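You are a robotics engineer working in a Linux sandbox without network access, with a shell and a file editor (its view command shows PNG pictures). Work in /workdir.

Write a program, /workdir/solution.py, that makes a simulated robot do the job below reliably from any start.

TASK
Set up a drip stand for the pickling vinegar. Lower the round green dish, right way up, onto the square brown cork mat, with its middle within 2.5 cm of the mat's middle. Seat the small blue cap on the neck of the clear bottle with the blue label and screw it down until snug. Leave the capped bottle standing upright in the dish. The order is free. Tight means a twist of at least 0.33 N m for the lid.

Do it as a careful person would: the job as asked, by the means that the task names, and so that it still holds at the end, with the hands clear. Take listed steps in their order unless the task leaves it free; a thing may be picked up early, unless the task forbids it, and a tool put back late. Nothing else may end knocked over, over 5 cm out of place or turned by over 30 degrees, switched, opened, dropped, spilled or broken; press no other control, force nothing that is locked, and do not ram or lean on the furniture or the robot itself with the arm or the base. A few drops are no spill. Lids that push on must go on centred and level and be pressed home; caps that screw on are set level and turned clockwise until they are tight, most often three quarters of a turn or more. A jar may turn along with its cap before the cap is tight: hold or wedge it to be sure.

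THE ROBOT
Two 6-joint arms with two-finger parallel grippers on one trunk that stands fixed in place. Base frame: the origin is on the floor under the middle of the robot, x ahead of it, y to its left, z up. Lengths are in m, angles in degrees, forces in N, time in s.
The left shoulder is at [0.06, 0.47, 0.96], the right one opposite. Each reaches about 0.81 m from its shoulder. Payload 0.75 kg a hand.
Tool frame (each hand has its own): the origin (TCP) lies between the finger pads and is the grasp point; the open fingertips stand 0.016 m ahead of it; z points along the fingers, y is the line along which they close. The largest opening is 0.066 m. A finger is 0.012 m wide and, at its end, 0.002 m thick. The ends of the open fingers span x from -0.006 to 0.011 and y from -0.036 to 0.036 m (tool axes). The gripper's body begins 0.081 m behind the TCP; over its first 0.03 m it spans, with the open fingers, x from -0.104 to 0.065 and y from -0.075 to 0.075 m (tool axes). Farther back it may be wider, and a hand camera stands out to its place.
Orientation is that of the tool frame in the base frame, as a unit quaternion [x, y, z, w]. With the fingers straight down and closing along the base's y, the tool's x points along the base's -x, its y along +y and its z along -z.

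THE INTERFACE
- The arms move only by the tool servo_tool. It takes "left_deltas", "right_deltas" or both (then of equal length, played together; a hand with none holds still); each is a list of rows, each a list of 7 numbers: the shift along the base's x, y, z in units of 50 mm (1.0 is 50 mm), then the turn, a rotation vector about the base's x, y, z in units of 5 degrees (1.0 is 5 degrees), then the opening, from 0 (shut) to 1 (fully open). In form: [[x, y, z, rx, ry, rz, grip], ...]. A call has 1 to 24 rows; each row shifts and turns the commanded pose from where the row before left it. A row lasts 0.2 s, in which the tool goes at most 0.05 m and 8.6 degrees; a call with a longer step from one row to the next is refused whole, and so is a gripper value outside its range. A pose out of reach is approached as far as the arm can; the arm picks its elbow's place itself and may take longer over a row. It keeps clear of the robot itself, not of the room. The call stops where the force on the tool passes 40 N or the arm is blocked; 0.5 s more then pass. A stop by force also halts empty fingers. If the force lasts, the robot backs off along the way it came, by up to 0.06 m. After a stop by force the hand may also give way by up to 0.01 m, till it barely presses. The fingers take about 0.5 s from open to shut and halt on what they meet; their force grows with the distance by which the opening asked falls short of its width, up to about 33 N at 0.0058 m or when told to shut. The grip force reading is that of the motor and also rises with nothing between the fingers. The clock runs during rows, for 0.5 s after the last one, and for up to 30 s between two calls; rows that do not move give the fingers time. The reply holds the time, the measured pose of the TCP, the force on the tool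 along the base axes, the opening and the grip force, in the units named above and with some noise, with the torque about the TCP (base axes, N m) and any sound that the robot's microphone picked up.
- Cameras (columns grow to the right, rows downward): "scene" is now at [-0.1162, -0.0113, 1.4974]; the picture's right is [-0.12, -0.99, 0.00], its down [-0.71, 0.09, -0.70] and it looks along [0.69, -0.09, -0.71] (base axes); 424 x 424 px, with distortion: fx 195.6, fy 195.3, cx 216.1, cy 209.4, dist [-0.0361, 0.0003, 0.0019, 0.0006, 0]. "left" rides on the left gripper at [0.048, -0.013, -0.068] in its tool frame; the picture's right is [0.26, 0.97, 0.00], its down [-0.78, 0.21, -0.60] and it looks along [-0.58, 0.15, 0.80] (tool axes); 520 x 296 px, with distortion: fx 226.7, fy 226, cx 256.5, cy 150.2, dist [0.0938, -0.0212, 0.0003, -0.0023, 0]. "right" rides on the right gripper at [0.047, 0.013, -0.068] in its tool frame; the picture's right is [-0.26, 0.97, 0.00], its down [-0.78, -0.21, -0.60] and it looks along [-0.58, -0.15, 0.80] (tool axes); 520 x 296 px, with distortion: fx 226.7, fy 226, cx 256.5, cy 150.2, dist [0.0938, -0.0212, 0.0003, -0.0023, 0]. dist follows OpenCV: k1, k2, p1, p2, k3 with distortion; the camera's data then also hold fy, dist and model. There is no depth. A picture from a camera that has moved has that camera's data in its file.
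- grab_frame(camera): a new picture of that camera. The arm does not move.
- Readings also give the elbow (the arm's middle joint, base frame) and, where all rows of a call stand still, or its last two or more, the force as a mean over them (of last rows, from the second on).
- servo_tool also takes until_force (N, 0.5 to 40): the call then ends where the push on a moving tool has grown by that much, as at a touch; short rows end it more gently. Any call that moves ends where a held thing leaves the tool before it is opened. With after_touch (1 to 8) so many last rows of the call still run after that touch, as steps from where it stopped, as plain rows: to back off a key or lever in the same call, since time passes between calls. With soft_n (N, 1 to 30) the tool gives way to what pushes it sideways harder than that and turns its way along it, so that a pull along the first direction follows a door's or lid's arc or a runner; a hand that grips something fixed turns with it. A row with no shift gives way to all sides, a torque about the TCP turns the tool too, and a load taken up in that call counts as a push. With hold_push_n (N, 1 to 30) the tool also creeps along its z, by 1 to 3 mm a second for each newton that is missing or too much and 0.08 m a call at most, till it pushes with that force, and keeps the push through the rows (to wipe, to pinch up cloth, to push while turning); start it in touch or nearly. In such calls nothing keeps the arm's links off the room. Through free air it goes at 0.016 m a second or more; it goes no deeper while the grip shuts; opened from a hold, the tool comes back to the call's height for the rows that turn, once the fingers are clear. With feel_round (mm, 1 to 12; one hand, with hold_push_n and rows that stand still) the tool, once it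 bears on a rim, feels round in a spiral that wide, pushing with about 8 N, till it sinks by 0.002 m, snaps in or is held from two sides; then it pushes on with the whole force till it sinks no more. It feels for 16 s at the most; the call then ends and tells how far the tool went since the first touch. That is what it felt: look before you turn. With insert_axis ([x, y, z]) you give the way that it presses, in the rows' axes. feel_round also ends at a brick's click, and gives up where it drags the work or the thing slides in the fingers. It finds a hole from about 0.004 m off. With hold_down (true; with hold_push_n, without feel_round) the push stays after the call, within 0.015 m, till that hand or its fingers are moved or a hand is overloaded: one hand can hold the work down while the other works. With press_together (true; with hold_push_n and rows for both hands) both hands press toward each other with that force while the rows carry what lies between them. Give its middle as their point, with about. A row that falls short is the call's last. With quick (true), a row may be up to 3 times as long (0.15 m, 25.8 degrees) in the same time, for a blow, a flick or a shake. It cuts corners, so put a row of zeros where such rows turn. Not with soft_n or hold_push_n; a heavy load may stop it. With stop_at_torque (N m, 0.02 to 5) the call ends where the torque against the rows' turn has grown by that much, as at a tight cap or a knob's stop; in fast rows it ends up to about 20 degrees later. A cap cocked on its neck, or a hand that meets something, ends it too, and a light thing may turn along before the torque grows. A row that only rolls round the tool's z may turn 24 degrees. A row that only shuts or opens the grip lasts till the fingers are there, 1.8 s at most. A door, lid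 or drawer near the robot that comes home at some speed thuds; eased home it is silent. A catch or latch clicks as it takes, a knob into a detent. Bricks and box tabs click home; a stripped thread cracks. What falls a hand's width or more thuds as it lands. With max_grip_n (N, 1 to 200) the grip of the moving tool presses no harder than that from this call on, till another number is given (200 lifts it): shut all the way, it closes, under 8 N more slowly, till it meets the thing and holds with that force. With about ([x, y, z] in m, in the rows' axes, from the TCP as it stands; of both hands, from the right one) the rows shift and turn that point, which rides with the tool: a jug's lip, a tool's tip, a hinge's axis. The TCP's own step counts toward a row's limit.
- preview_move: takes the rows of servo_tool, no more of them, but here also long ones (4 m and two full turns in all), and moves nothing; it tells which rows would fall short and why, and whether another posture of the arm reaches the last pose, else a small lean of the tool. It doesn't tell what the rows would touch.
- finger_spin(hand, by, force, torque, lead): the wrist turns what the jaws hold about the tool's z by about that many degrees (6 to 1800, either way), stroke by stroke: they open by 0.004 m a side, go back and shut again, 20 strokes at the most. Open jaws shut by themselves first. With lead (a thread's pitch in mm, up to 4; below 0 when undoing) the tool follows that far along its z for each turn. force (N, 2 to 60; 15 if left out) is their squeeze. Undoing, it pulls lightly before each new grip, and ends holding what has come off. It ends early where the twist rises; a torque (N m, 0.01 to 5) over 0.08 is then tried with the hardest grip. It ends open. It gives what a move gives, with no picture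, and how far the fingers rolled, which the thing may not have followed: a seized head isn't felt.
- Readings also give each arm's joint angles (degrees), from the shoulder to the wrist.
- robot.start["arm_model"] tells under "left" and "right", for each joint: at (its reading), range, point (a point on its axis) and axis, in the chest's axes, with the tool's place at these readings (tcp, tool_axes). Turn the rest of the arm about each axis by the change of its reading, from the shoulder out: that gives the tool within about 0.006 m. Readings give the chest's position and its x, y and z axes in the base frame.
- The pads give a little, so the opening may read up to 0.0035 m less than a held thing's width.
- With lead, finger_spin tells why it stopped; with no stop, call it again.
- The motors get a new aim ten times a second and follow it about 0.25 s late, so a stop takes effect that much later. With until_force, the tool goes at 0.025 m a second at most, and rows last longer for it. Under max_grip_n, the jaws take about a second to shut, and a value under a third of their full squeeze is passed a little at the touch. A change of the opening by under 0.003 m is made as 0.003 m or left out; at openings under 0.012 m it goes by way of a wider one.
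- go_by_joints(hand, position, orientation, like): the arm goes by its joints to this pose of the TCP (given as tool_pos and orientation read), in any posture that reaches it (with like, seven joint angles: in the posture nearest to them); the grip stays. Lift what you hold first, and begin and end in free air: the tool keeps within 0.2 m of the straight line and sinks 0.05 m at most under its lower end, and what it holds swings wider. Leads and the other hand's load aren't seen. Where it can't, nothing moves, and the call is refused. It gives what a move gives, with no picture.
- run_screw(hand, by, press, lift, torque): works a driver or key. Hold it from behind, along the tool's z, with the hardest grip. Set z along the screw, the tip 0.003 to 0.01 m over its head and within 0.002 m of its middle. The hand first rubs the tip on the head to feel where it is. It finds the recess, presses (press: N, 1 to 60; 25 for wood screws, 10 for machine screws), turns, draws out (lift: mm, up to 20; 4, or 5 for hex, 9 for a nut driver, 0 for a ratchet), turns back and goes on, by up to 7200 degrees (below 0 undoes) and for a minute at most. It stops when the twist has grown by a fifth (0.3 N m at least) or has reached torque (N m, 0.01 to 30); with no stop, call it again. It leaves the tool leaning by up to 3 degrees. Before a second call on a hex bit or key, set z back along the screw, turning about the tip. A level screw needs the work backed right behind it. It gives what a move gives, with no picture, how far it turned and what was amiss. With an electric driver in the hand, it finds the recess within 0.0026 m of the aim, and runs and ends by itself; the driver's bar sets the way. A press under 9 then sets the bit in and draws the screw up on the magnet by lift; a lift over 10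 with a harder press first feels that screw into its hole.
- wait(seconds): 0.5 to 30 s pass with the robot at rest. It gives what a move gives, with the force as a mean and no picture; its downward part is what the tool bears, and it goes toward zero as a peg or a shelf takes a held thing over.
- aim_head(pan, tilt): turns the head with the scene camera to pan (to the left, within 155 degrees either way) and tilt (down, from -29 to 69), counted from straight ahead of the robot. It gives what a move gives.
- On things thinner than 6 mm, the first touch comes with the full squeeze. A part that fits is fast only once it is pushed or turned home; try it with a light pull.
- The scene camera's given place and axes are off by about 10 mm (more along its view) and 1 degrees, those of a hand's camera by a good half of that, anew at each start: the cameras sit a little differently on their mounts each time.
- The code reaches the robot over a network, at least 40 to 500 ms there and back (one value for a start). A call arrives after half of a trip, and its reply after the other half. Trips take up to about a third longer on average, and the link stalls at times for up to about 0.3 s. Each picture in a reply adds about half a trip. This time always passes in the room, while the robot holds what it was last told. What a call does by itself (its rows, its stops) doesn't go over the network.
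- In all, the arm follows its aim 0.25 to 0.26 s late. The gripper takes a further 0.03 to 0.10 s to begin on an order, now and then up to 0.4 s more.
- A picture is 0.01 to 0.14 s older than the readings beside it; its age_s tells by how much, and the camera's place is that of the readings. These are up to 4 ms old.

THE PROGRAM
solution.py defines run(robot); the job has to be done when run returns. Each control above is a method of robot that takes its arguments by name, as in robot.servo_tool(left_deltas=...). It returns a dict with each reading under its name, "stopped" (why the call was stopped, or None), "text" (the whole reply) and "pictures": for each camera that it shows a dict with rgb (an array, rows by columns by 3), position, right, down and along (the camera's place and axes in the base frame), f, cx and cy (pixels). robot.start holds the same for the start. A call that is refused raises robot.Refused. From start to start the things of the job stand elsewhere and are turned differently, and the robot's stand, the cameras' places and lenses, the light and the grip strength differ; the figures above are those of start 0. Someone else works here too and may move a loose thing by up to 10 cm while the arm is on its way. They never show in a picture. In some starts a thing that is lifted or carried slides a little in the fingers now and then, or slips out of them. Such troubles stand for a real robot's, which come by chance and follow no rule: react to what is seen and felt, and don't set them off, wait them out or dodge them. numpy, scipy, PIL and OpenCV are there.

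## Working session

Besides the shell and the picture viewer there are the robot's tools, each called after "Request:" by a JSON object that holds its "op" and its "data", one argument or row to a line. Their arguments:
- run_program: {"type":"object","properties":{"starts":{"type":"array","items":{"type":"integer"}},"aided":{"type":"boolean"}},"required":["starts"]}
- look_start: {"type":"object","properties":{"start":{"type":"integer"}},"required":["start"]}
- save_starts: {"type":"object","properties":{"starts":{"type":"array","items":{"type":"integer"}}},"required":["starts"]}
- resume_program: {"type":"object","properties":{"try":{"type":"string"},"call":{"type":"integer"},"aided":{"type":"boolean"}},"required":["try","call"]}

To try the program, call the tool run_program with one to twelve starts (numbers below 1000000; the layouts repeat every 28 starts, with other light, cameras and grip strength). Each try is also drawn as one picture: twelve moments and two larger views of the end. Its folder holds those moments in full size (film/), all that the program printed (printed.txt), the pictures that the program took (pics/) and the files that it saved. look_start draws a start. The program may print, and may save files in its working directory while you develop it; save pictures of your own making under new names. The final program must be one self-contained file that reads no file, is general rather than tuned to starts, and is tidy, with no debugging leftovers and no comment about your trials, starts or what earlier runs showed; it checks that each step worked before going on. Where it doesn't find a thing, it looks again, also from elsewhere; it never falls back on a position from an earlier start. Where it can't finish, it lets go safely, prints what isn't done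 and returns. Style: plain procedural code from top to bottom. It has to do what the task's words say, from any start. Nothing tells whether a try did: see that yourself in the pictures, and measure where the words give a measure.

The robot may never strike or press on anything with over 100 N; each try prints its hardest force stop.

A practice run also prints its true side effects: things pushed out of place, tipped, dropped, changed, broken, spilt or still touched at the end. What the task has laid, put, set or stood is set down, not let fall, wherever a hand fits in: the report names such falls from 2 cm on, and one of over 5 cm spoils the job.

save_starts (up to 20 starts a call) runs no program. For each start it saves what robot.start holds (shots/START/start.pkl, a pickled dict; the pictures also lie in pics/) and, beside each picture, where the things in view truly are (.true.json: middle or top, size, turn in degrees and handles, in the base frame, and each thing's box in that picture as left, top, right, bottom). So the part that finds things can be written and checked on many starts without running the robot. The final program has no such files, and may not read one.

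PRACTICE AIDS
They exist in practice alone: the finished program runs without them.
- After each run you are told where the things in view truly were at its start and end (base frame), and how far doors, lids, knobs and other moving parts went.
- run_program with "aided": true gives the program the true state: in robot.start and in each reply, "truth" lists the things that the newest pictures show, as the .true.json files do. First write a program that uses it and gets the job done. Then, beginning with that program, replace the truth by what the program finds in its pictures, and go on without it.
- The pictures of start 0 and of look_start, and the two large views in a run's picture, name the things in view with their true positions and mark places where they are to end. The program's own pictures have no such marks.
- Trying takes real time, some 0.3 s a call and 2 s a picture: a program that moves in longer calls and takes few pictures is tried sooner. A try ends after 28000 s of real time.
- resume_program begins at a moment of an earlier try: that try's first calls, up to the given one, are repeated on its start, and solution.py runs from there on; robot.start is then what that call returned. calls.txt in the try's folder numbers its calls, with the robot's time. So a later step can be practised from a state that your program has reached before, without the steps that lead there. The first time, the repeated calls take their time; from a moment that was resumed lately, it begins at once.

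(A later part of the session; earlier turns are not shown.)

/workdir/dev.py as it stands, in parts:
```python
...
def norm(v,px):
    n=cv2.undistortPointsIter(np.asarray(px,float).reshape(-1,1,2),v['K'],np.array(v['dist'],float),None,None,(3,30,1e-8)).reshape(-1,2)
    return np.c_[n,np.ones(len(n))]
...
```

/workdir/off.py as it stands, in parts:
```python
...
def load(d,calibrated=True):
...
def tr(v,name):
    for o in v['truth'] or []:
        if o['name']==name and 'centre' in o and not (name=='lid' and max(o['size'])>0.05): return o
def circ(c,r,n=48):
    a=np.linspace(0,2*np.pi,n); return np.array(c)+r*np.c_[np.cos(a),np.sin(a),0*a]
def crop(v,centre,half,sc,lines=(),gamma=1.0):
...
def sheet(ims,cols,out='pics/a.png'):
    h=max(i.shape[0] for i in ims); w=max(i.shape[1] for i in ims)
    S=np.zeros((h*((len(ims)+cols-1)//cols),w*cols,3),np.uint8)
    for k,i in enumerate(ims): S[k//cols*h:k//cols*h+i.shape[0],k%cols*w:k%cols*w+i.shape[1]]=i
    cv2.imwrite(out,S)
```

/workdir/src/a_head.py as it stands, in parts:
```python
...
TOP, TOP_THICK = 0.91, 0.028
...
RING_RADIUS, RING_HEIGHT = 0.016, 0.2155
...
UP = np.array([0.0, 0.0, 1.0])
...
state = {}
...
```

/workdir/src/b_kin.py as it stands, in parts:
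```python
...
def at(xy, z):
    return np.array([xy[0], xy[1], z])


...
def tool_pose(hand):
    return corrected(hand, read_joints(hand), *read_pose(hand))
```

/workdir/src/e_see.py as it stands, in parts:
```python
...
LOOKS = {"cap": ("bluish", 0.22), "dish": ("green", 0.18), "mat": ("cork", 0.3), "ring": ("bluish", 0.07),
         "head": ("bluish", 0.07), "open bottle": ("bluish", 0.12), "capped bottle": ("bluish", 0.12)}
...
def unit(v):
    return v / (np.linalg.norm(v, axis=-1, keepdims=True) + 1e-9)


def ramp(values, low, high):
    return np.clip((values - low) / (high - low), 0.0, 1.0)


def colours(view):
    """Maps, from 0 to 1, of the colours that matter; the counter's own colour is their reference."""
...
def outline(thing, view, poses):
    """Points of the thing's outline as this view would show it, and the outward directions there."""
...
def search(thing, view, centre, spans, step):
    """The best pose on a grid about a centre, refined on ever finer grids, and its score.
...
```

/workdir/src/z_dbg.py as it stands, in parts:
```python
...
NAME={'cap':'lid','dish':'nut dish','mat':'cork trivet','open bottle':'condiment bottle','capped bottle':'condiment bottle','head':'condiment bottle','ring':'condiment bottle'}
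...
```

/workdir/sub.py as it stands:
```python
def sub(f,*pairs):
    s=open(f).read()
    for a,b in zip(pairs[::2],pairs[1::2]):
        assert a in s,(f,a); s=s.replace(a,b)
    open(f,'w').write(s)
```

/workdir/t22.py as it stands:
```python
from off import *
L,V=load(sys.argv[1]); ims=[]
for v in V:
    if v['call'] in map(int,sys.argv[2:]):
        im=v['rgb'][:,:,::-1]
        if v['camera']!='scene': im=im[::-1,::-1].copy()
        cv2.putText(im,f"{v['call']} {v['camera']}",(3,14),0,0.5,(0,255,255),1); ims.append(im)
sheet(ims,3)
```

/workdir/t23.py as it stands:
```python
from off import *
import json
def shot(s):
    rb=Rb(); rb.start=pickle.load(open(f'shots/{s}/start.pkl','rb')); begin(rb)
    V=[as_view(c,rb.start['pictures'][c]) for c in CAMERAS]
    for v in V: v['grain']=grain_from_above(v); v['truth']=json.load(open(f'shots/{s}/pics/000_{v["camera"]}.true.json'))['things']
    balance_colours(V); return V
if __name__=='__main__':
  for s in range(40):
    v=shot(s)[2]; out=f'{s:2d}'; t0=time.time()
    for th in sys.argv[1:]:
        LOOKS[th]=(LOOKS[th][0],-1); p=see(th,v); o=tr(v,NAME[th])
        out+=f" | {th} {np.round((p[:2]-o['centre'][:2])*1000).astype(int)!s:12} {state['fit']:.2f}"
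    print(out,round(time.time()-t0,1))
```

View /workdir/pics/a.png

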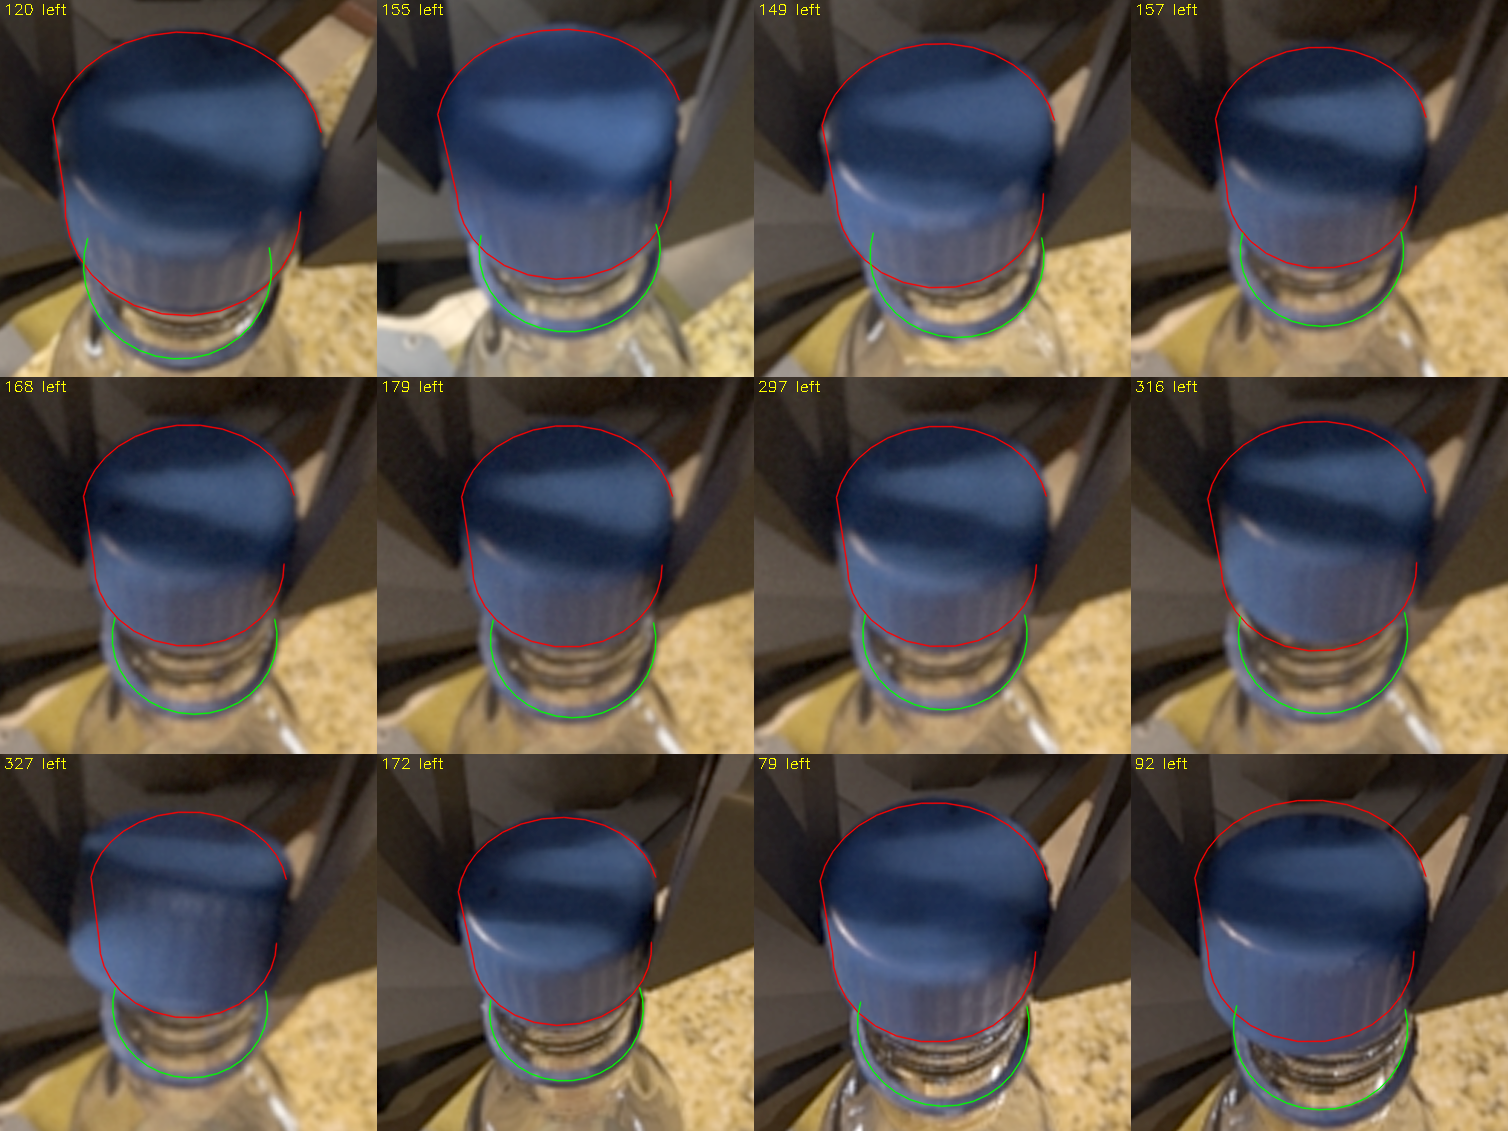

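```bash
cd /workdir && cat > t41.py <<'E'
from off import *
import warnings; warnings.simplefilter('ignore')
ims=[]; E=[]
def sight_on(thing,view,guess,height,reach):
    sight=unit(guess+UP*height-view['place']); side=unit(np.cross(sight,UP))
    pose,fit=search(thing,view,guess,np.c_[[side*reach,np.cross(sight,side)*reach,sight*0.008],np.zeros(3)],0.002)
    ray=pose[:3]+UP*height-view['place']
    return view['place']+ray*(guess[2]+height-view['place'][2])/ray[2]-UP*height,fit,pose
for d in sys.argv[1:]:
    L,V=load(d)
    zin=None
    for k,(n,kw,r) in enumerate(L):
        if n=='servo_tool' and 0.027<r['left_gripper_width']<0.033 and r['left_grasp_force']>25 and L[k-1][0]=='grab_frame' and r['left_tool_pos'][2]<0.95:
            state['reply']=r; zin=tool_pose('left')[0][2]-TOP
        if 'feel_round' in kw and zin:
            W=[v for v in V if v['camera']=='left' and v['call']<k and v['call']>k-12 and tr(v,'lid')][-3:]
            for v in W[:1]+W[2:]:
                state['reply']=v['reply']; P,R=tool_pose('left'); c,b=tr(v,'lid'),tr(v,'condiment bottle')
                if c['tilt']>2: continue
                g=P+R[:,2]*zin
                cp,f,p1=sight_on('cap',v,g,.0085,.01)
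                rp,f2,p2=sight_on('ring',v,at(g,TOP),RING_HEIGHT,.015)
                t=np.array(c['centre'])-b['centre']; e=at((cp-rp)[:2]-t[:2],0)@R; E.append(e[:2]*1e3)
                print(d[5:],v['call'],'zin %.1f dz %.1f %.1f'%(zin*1e3,(p1[2]-cp[2])*1e3,(p2[2]-rp[2])*1e3),'true',np.round(t[:2]*1e3),'err tool',np.round(e[:2]*1e3,1),'inhand',np.round((cp[:3]-P)@R*1e3,1),'%.2f %.2f'%(f,f2))
                ims.append(crop(v,g+UP*-.008,65,2.9,[(outline('cap',v,p1[None])[0][0],(0,0,255)),(outline('ring',v,p2[None])[0][0],(0,255,0))],0.7))
sheet(ims[:12],4); print(np.mean(E,0),np.std(E,0))
E
python3 t41.py runs/01[7-9]* 2>&1 | tail -50
```

```text
017_start12 120 zin 20.2 dz 0.7 -12.1 true [-2.  0.] err tool [-1.3 -1. ] inhand [ 1.2  0.7 20.2] 0.44 0.29
018_start0 146 zin 20.8 dz 1.6 -9.5 true [-5.  4.] err tool [ 0.8 -0. ] inhand [-0.9  0.8 20.7] 0.47 0.40
018_start0 155 zin 20.8 dz 1.9 -6.7 true [-1.  1.] err tool [-0.1 -0.1] inhand [-1.3  0.7 20.8] 0.43 0.31
018_start4 142 zin 21.1 dz 1.4 -12.8 true [-3.  4.] err tool [-1.1 -1.2] inhand [-0.1  0.5 21.1] 0.47 0.40
018_start4 149 zin 21.1 dz 1.9 -11.2 true [-3. -1.] err tool [-0.8 -1.1] inhand [ 0.1  0.2 21.1] 0.43 0.32
019_start17 149 zin 19.7 dz 4.1 -11.3 true [-10.   0.] err tool [-2.   0.1] inhand [-1.5 -0.3 19.7] 0.48 0.44
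019_start17 157 zin 19.7 dz 4.4 -11.2 true [-1.  2.] err tool [-1.1  0. ] inhand [-1.3 -0.4 19.7] 0.43 0.36
019_start17 168 zin 19.7 dz 4.7 -10.1 true [-2.  2.] err tool [-2.2  0.5] inhand [-1.5 -0.1 19.7] 0.45 0.40
019_start17 179 zin 19.7 dz 4.0 -12.2 true [-2.  2.] err tool [-2.9  0.9] inhand [-1.2 -0.1 19.7] 0.45 0.40
019_start17 289 zin 20.3 dz 4.6 -10.9 true [-8. -1.] err tool [-2.2  0.4] inhand [-1.1  0.1 20.3] 0.47 0.44
019_start17 297 zin 20.3 dz 4.2 -11.9 true [-1.  2.] err tool [-2.4  0.9] inhand [-1.1  0.1 20.3] 0.45 0.40
019_start21 163 zin 20.4 dz 3.0 -8.2 true [-4.  5.] err tool [ 0.1 -1. ] inhand [ 0.3  0.1 20.4] 0.47 0.44
019_start21 172 zin 20.4 dz 2.8 -11.6 true [-2.  2.] err tool [-0.6 -0.7] inhand [ 0.4  0.3 20.4] 0.45 0.39
019_start7 71 zin 20.9 dz 2.4 -12.4 true [-3.  4.] err tool [-1.   0.1] inhand [ 0.7  0.5 20.9] 0.50 0.43
019_start7 79 zin 20.9 dz 2.5 -12.2 true [-3.  2.] err tool [-1.4 -0.1] inhand [ 0.5  0.8 20.9] 0.45 0.42
019_start8 112 zin 21.2 dz 3.5 -8.9 true [-7.  0.] err tool [ 0.5 -0.5] inhand [ 0.1  0.5 21.2] 0.48 0.50
019_start8 119 zin 21.2 dz 2.8 -6.2 true [-2.  3.] err tool [ 0.5 -1. ] inhand [ 0.1  0.2 21.2] 0.47 0.39
019_start8 131 zin 21.2 dz 2.8 -8.0 true [-2.  2.] err tool [-0.6  0.7] inhand [-0.4  0.6 21.2] 0.46 0.41
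019_start8 147 zin 21.2 dz 2.5 -9.8 true [-2.  2.] err tool [-0.3  0.4] inhand [-0.2  0.5 21.2] 0.46 0.42
019_start9 150 zin 20.8 dz -0.3 -14.5 true [-4.  8.] err tool [-1.9  1.3] inhand [-0.   0.9 20.8] 0.44 0.42
019_start9 157 zin 20.8 dz 0.5 -11.0 true [2. 1.] err tool [-1.5  1. ] inhand [-0.   0.9 20.8] 0.42 0.33
[-1.0225 -0.017 ] [1.0048 0.7361]
```

View /workdir/pics/a.png

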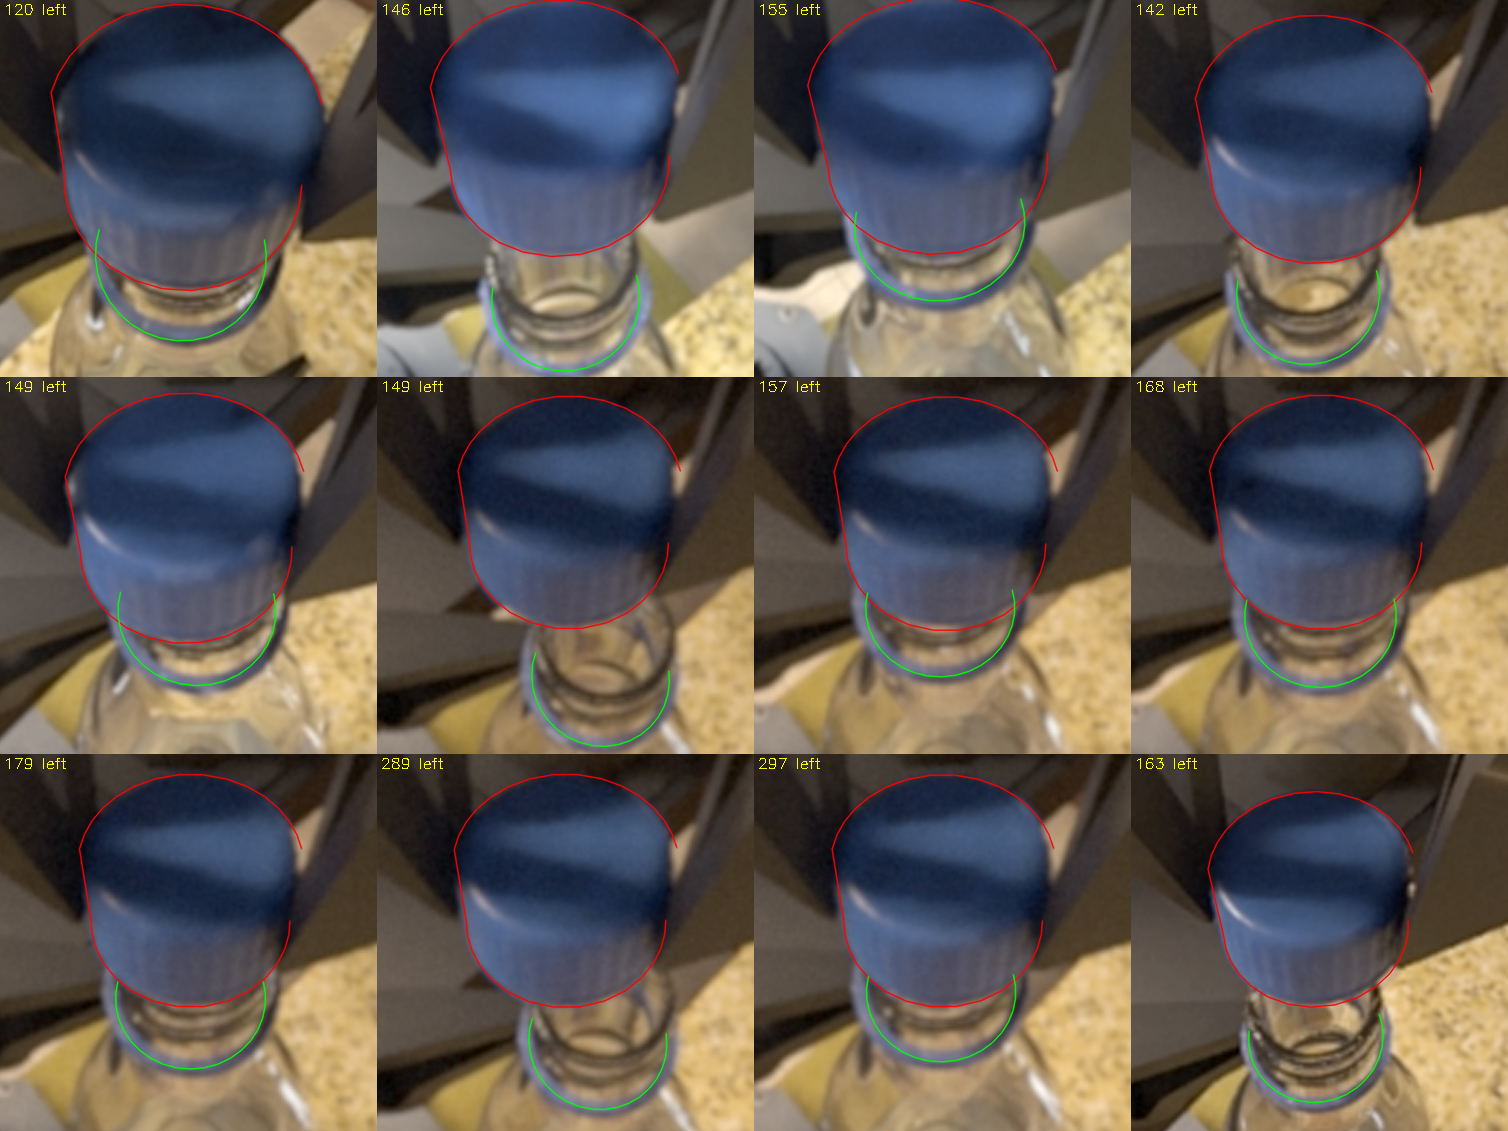

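```bash
cd /workdir && cat > t42.py <<'E'
from off import *
import warnings; warnings.simplefilter('ignore')
ims=[]
for a in sys.argv[1:]:
    d,k=a.split(':'); L,V=load('runs/'+d); v=[v for v in V if v['call']==int(k)][0]
    b=tr(v,'condiment bottle'); rp,f=search('ring',v,at(b['centre'],TOP),[[.02,0,0,0],[0,.02,0,0]],0.002); g=rp[:3]+UP*(RING_HEIGHT+.005)
    bal=v['rgb'].astype(np.float32)*state['balance'][v['camera']]
    lin=ramp(bal[...,2]-bal[...,0],-40,50)
    r,gr,bl=np.moveaxis(np.log(bal+8),-1,0)
    half=0.026*226/np.linalg.norm(v['place']-g)
    for m in (None,colours(v)['bluish'],colours(v)['blue'],lin,ramp(bl-gr,-.1,.3)):
        w=dict(v)
        if m is not None: w['rgb']=np.repeat((m*255).astype(np.uint8)[...,None],3,2)
        ims.append(crop(w,g,half,140.2/half,[(circ(rp[:3]+UP*RING_HEIGHT,RING_RADIUS),(0,0,255))] if m is None else [],0.7 if m is None else 1)[:280,:280])
sheet(ims,5)
E
python3 t42.py 018_start0:146 019_start17:149 019_start21:163 019_start9:157
```

```text
(no output)
```

View /workdir/pics/a.png

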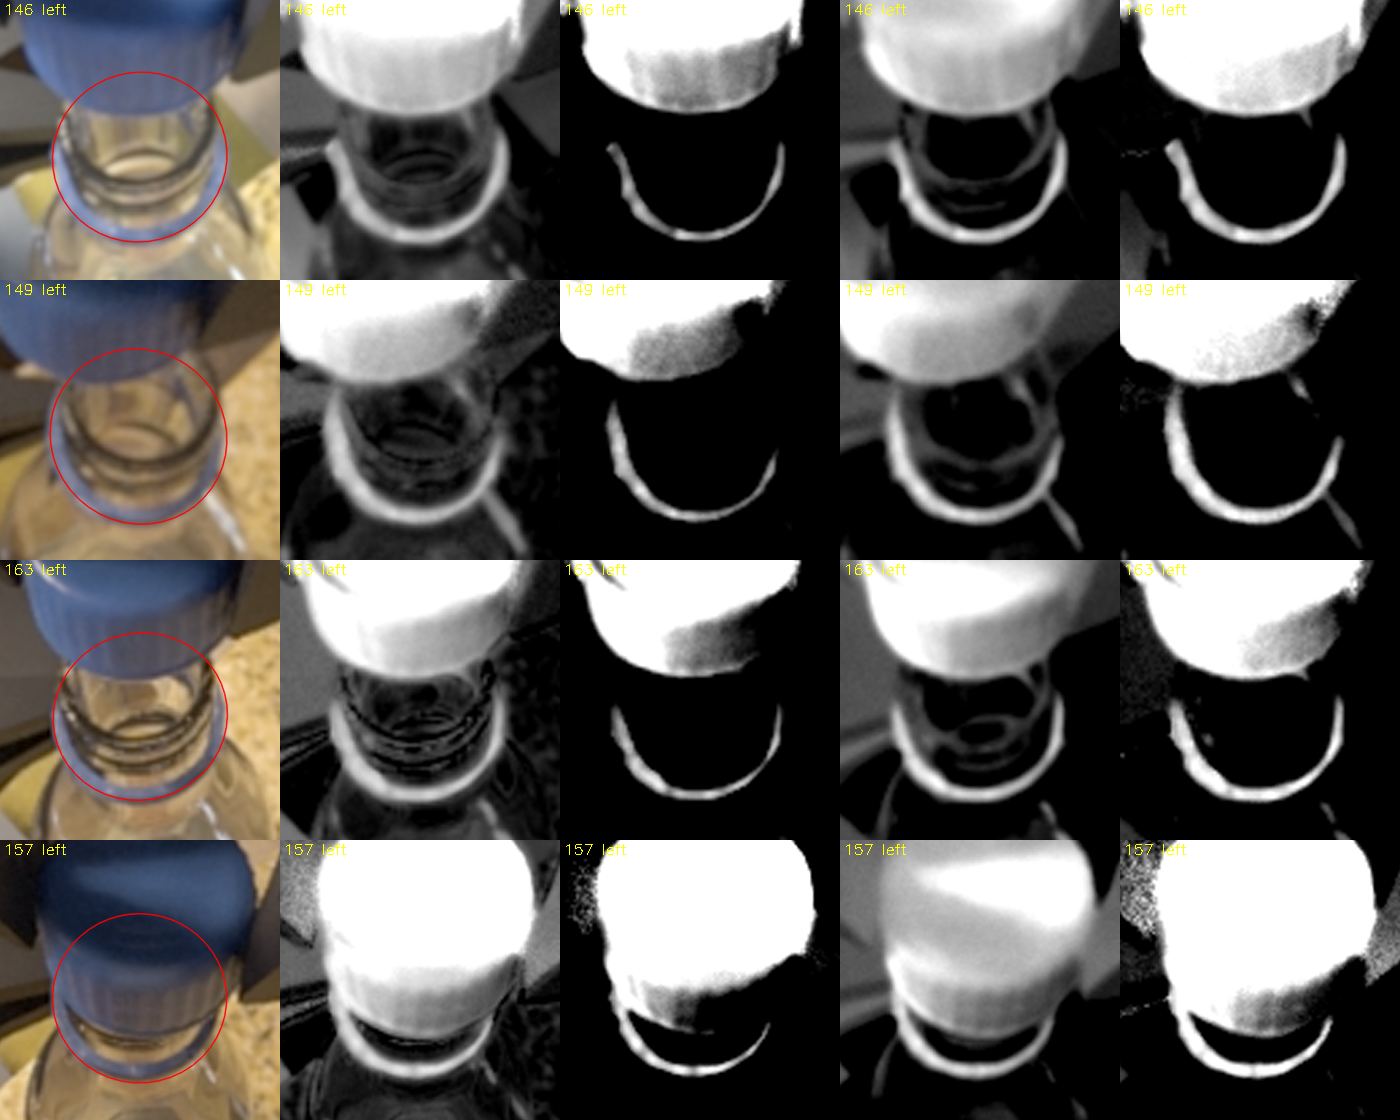

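```bash
cd /workdir && cat > t43.py <<'E'
from off import *
import warnings; warnings.simplefilter('ignore')
S=[]
for d in sorted(glob.glob('runs/01[7-9]*')):
    L,V=load(d); zin=None
    for k,(n,kw,r) in enumerate(L):
        if n=='servo_tool' and 0.027<r['left_gripper_width']<0.033 and r['left_grasp_force']>25 and L[k-1][0]=='grab_frame' and r['left_tool_pos'][2]<0.95:
            state['reply']=r; zin=tool_pose('left')[0][2]-TOP
        if 'feel_round' in kw and zin:
            W=[v for v in V if v['camera']=='left' and v['call']<k and v['call']>k-12 and tr(v,'lid')][-3:]
            for v in W[:1]+W[2:]:
                state['reply']=v['reply']; P,R=tool_pose('left'); c,b=tr(v,'lid'),tr(v,'condiment bottle')
                if c['tilt']>0: continue
                colours(v); bal=v['rgb'].astype(np.float32)*state['balance']['left']; r_,g_,b_=np.moveaxis(np.log(bal+8),-1,0)
                v['colours']['bg']=ramp(b_-g_,-.1,.3); v['colours']['bg2']=ramp(b_-g_,-.25,.35)
                S.append((d[9:],v,P,R,zin,np.array(c['centre'])-b['centre']))
pickle.dump(S,open('/tmp/S.pkl','wb'))
E
python3 t43.py; cat > t44.py <<'E'
from off import *
S=pickle.load(open('/tmp/S.pkl','rb'))
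_o=outline
def sight_on(thing,view,guess,height,reach):
    sight=unit(guess+UP*height-view['place']); side=unit(np.cross(sight,UP))
    pose,fit=search(thing,view,guess,np.c_[[side*reach,np.cross(sight,side)*reach,sight*0.008],np.zeros(3)],0.002)
    ray=pose[:3]+UP*height-view['place']
    return view['place']+ray*(guess[2]+height-view['place'][2])/ray[2]-UP*height,fit,pose
for col in ('bluish','bg','bg2'):
  LOOKS['cap']=(col,0); LOOKS['ring']=(col,0)
  C=[[search('cap',v,P+R[:,2]*zin,[[.01,0,0,0],[0,.01,0,0]],0.002)[0][:3] for n,v,P,R,zin,t in S],[sight_on('cap',v,P+R[:,2]*zin,.0085,.01)[0] for n,v,P,R,zin,t in S]]
  for arc,rad in ((100,.015),(75,.015),(75,.0145)):
    def outline(thing,view,poses):
        if thing!='ring': return _o(thing,view,poses)
        feet=poses[:,None,:3]; sight=unit(feet+UP*RING_HEIGHT-view['place']); side=unit(np.cross(sight,UP))
        angles=np.radians(np.linspace(-arc,arc,21))[:,None]; radial=np.cross(side,UP)*np.cos(angles)+side*np.sin(angles)
        return feet+UP*RING_HEIGHT+radial*rad,unit(np.cross(np.cross(UP,radial),sight))
    RP=[search('ring',v,at(P,TOP),[[.02,0,0,0],[0,.02,0,0]],0.002) for n,v,P,R,zin,t in S]
    for ci,cp in enumerate(C):
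        E=np.array([(at((c-rp[0][:3])[:2]-t[:2],0)@R)[:2]*1e3 for c,rp,(n,v,P,R,zin,t) in zip(cp,RP,S)])
        print(col,arc,rad,'free' if ci else 'fixed',np.round(E.mean(0),2),np.round(E.std(0),2),np.round(abs(E-E.mean(0)).max(0),1),'minfit %.2f'%min(r[1] for r in RP))
E
python3 t44.py
```

```text
bluish 100 0.015 fixed [0.16 0.34] [0.65 0.92] [1.3 2.4] minfit 0.22
bluish 100 0.015 free [0.11 0.24] [0.67 0.92] [1.2 2.3] minfit 0.22
bluish 75 0.015 fixed [0.16 0.34] [0.65 0.92] [1.3 2.4] minfit 0.22
bluish 75 0.015 free [0.11 0.24] [0.67 0.92] [1.2 2.3] minfit 0.22
bluish 75 0.0145 fixed [0.16 0.34] [0.65 0.92] [1.3 2.4] minfit 0.22
bluish 75 0.0145 free [0.11 0.24] [0.67 0.92] [1.2 2.3] minfit 0.22
bg 100 0.015 fixed [-0.29  0.95] [0.88 0.77] [2.9 1.4] minfit 0.30
bg 100 0.015 free [-0.46  0.77] [0.61 0.66] [1.4 1.4] minfit 0.30
bg 75 0.015 fixed [-0.29  0.95] [0.88 0.77] [2.9 1.4] minfit 0.30
bg 75 0.015 free [-0.46  0.77] [0.61 0.66] [1.4 1.4] minfit 0.30
bg 75 0.0145 fixed [-0.29  0.95] [0.88 0.77] [2.9 1.4] minfit 0.30
bg 75 0.0145 free [-0.46  0.77] [0.61 0.66] [1.4 1.4] minfit 0.30
bg2 100 0.015 fixed [-0.01  0.32] [0.99 0.93] [2.5 2.1] minfit 0.29
bg2 100 0.015 free [-0.    0.43] [0.58 0.86] [1.4 2.1] minfit 0.29
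bg2 75 0.015 fixed [-0.01  0.32] [0.99 0.93] [2.5 2.1] minfit 0.29
bg2 75 0.015 free [-0.    0.43] [0.58 0.86] [1.4 2.1] minfit 0.29
bg2 75 0.0145 fixed [-0.01  0.32] [0.99 0.93] [2.5 2.1] minfit 0.29
bg2 75 0.0145 free [-0.    0.43] [0.58 0.86] [1.4 2.1] minfit 0.29
```

```bash
cd /workdir && python3 - <<'E'
from sub import sub
sub('t44.py',"from off import *","from off import *\nimport off","    RP=[","    off.outline=outline\n    RP=[","((100,.015),(75,.015),(75,.0145))","((100,.015),(80,.015),(80,.0145),(60,.0148))")
E
python3 t44.py
```

```text
bluish 100 0.015 fixed [0.16 0.34] [0.65 0.92] [1.3 2.4] minfit 0.22
bluish 100 0.015 free [0.11 0.24] [0.67 0.92] [1.2 2.3] minfit 0.22
bluish 80 0.015 fixed [0.21 0.3 ] [0.64 0.86] [1.3 2. ] minfit 0.25
bluish 80 0.015 free [0.17 0.2 ] [0.66 0.88] [1.3 1.9] minfit 0.25
bluish 80 0.0145 fixed [-0.24  0.08] [0.75 0.93] [1.5 1.7] minfit 0.27
bluish 80 0.0145 free [-0.28 -0.02] [0.72 0.92] [1.4 1.8] minfit 0.27
bluish 60 0.0148 fixed [ 0.17 -0.2 ] [0.65 1.02] [1.2 1.9] minfit 0.31
bluish 60 0.0148 free [ 0.13 -0.29] [0.65 0.99] [1.2 2. ] minfit 0.31
bg 100 0.015 fixed [-0.29  0.95] [0.88 0.77] [2.9 1.4] minfit 0.30
bg 100 0.015 free [-0.46  0.77] [0.61 0.66] [1.4 1.4] minfit 0.30
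bg 80 0.015 fixed [0.01 0.91] [0.8  0.81] [2.4 1.5] minfit 0.36
bg 80 0.015 free [-0.16  0.72] [0.65 0.6 ] [1.5 1.1] minfit 0.36
bg 80 0.0145 fixed [-0.21  0.44] [0.98 0.94] [2.8 2.2] minfit 0.38
bg 80 0.0145 free [-0.38  0.25] [0.71 0.83] [1.5 1.9] minfit 0.38
bg 60 0.0148 fixed [0.25 0.02] [1.02 1.04] [2.9 2. ] minfit 0.47
bg 60 0.0148 free [ 0.08 -0.16] [0.73 0.96] [1.4 2. ] minfit 0.47
bg2 100 0.015 fixed [-0.01  0.32] [0.99 0.93] [2.5 2.1] minfit 0.29
bg2 100 0.015 free [-0.    0.43] [0.58 0.86] [1.4 2.1] minfit 0.29
bg2 80 0.015 fixed [0.02 0.39] [0.91 0.78] [2.3 1.6] minfit 0.34
bg2 80 0.015 free [0.02 0.5 ] [0.53 0.73] [1.3 1.7] minfit 0.34
bg2 80 0.0145 fixed [-0.41  0.06] [1.03 0.98] [2.5 2. ] minfit 0.36
bg2 80 0.0145 free [-0.41  0.16] [0.67 0.9 ] [1.5 2.2] minfit 0.36
bg2 60 0.0148 fixed [-0.04 -0.13] [1.05 1.05] [2.6 2.2] minfit 0.43
bg2 60 0.0148 free [-0.04 -0.02] [0.68 1.02] [1.1 2.3] minfit 0.43
```

```bash
cd /workdir && cat > t45.py <<'E'
from t23 import *
import warnings; warnings.simplefilter('ignore')
D=[]
def add(n,v):
    v=dict(v); v['bal']=v['rgb'].astype(np.float32)*state['balance'][v['camera']]; v['name']=n; v.pop('grain',None); v.pop('reply',None); v['balance']=state['balance']; D.append(v)
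for s in range(40): add(f's{s}',shot(s)[2])
for d in sorted(glob.glob('runs/01[7-9]*')):
    L,V=load(d); N=open(d+'/notes.txt').read().split('\n')
    for l in N:
        w=l.split()
        if len(w)>3 and w[1]=='see':
            k=int(w[0][1:-1]); th=w[2] if w[3]!='bottle' else w[2]+' bottle'
            v=[v for v in V if v['call']==k]
            if v and tr(v[0],NAME[th]): v[0]['thing']=th; add(f'{d[9:]}:{k}',v[0])
pickle.dump(D,open('/tmp/D.pkl','wb')); print(len(D))
import collections; print(collections.Counter((v.get('thing'),v['camera']) for v in D))
E
python3 t45.py; python3 t22.py runs/019_start14 27 75 97 && python3 -c "
import cv2; a=cv2.imread('/workdir/pics/a.png'); cv2.imwrite('/workdir/pics/a.png',cv2.resize(a[60:330],None,fx=1.4,fy=1.4,interpolation=cv2.INTER_CUBIC))"
```

```text
279
Counter({('open bottle', 'scene'): 42, (None, 'scene'): 40, ('mat', 'scene'): 36, ('cap', 'left'): 31, ('ring', 'left'): 27, ('dish', 'scene'): 24, ('capped bottle', 'scene'): 23, ('ring', 'right'): 21, ('head', 'left'): 15, ('cap', 'scene'): 11, ('dish', 'right'): 9})Traceback (most recent call last):
  File "/workdir/t22.py", line 7, in <module>
    cv2.putText(im,f"{v['call']} {v['camera']}",(3,14),0,0.5,(0,255,255),1); ims.append(im)
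    ~~~~~~~~~~~^^^^^^^^^^^^^^^^^^^^^^^^^^^^^^^^^^^^^^^^^^^^^^^^^^^^^^^^^^^^
cv2.error: OpenCV(4.12.0) :-1: error: (-5:Bad argument) in function 'putText'
> Overload resolution failed:
>  - Layout of the output array img is incompatible with cv::Mat
>  - Expected Ptr<cv::UMat> for argument 'img'
```

View /workdir/pics/a.png

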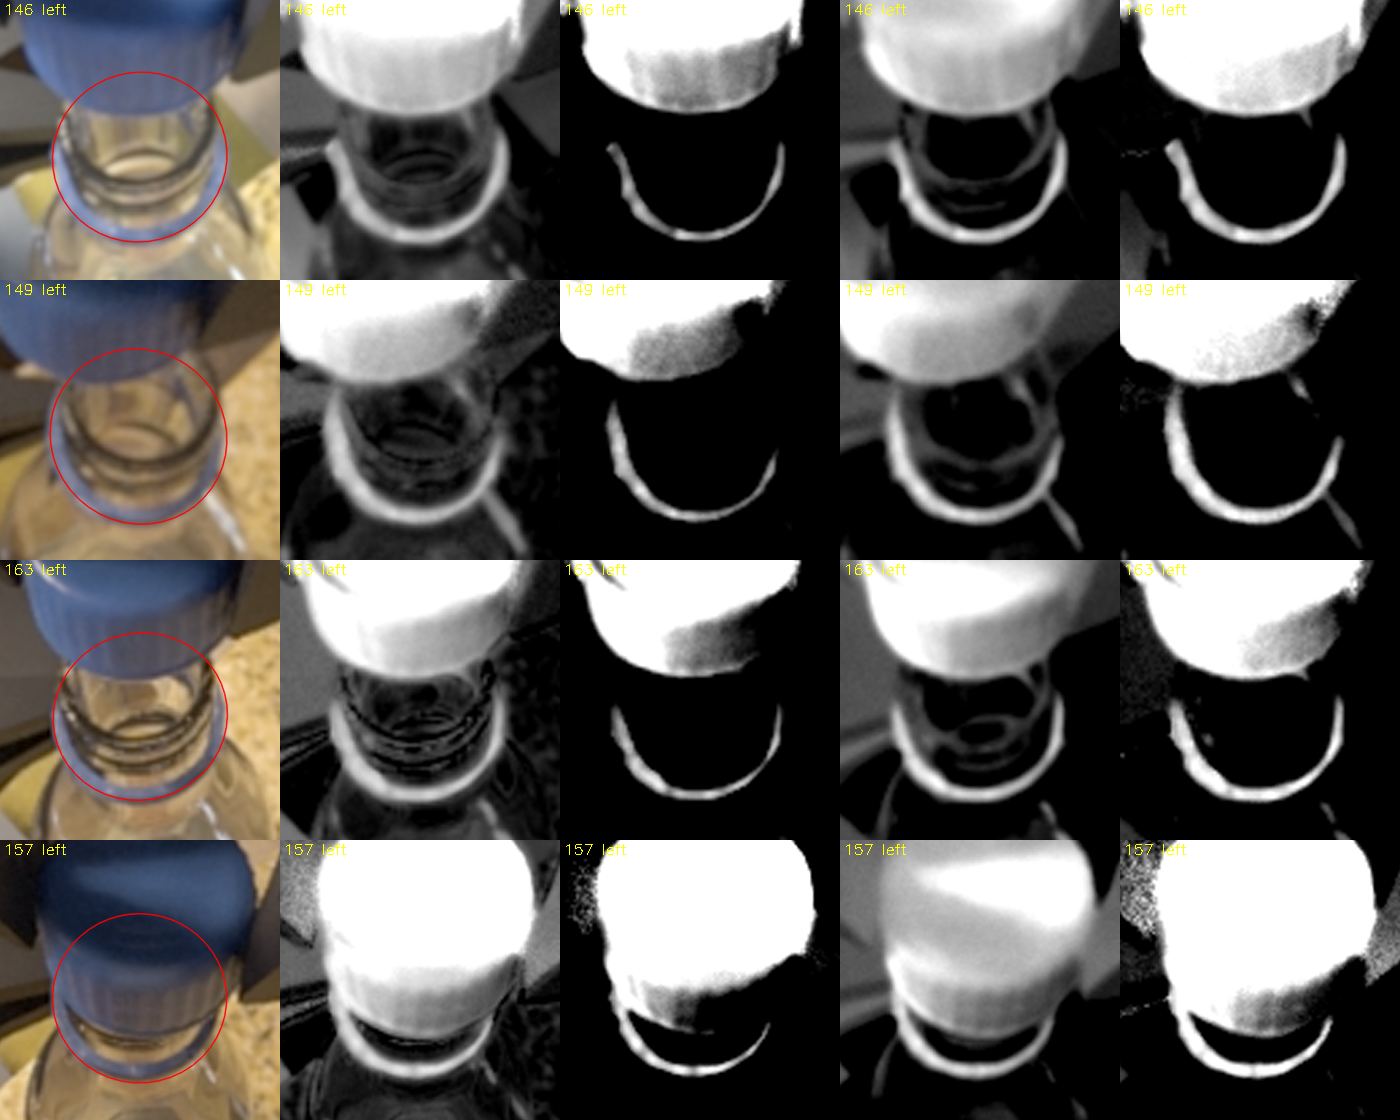

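```bash
cd /workdir && sed -i "s/im=v\['rgb'\]\[:,:,::-1\]$/im=v['rgb'][:,:,::-1].copy()/" t22.py && cat > t46.py <<'E'
from off import *
D=pickle.load(open('/tmp/D.pkl','rb')); ims=[]
for v in D:
    if v['name'] in sys.argv[1:]:
        state['balance']=v['balance']; r_,g_,b_=np.moveaxis(np.log(v['bal']+8),-1,0)
        for m in (v['rgb'][:,:,::-1],colours(v)['bluish'],ramp(b_-g_,-.45,.35)):
            if m.ndim==2: m=np.repeat((m*255).astype(np.uint8)[...,None],3,2)
            ims.append(cv2.resize(m[110:300,50:290],None,fx=2.2,fy=2.2,interpolation=cv2.INTER_CUBIC))
sheet(ims,3)
E
python3 t46.py start14:27 start14:75 start17:27
```

```text
(no output)
```

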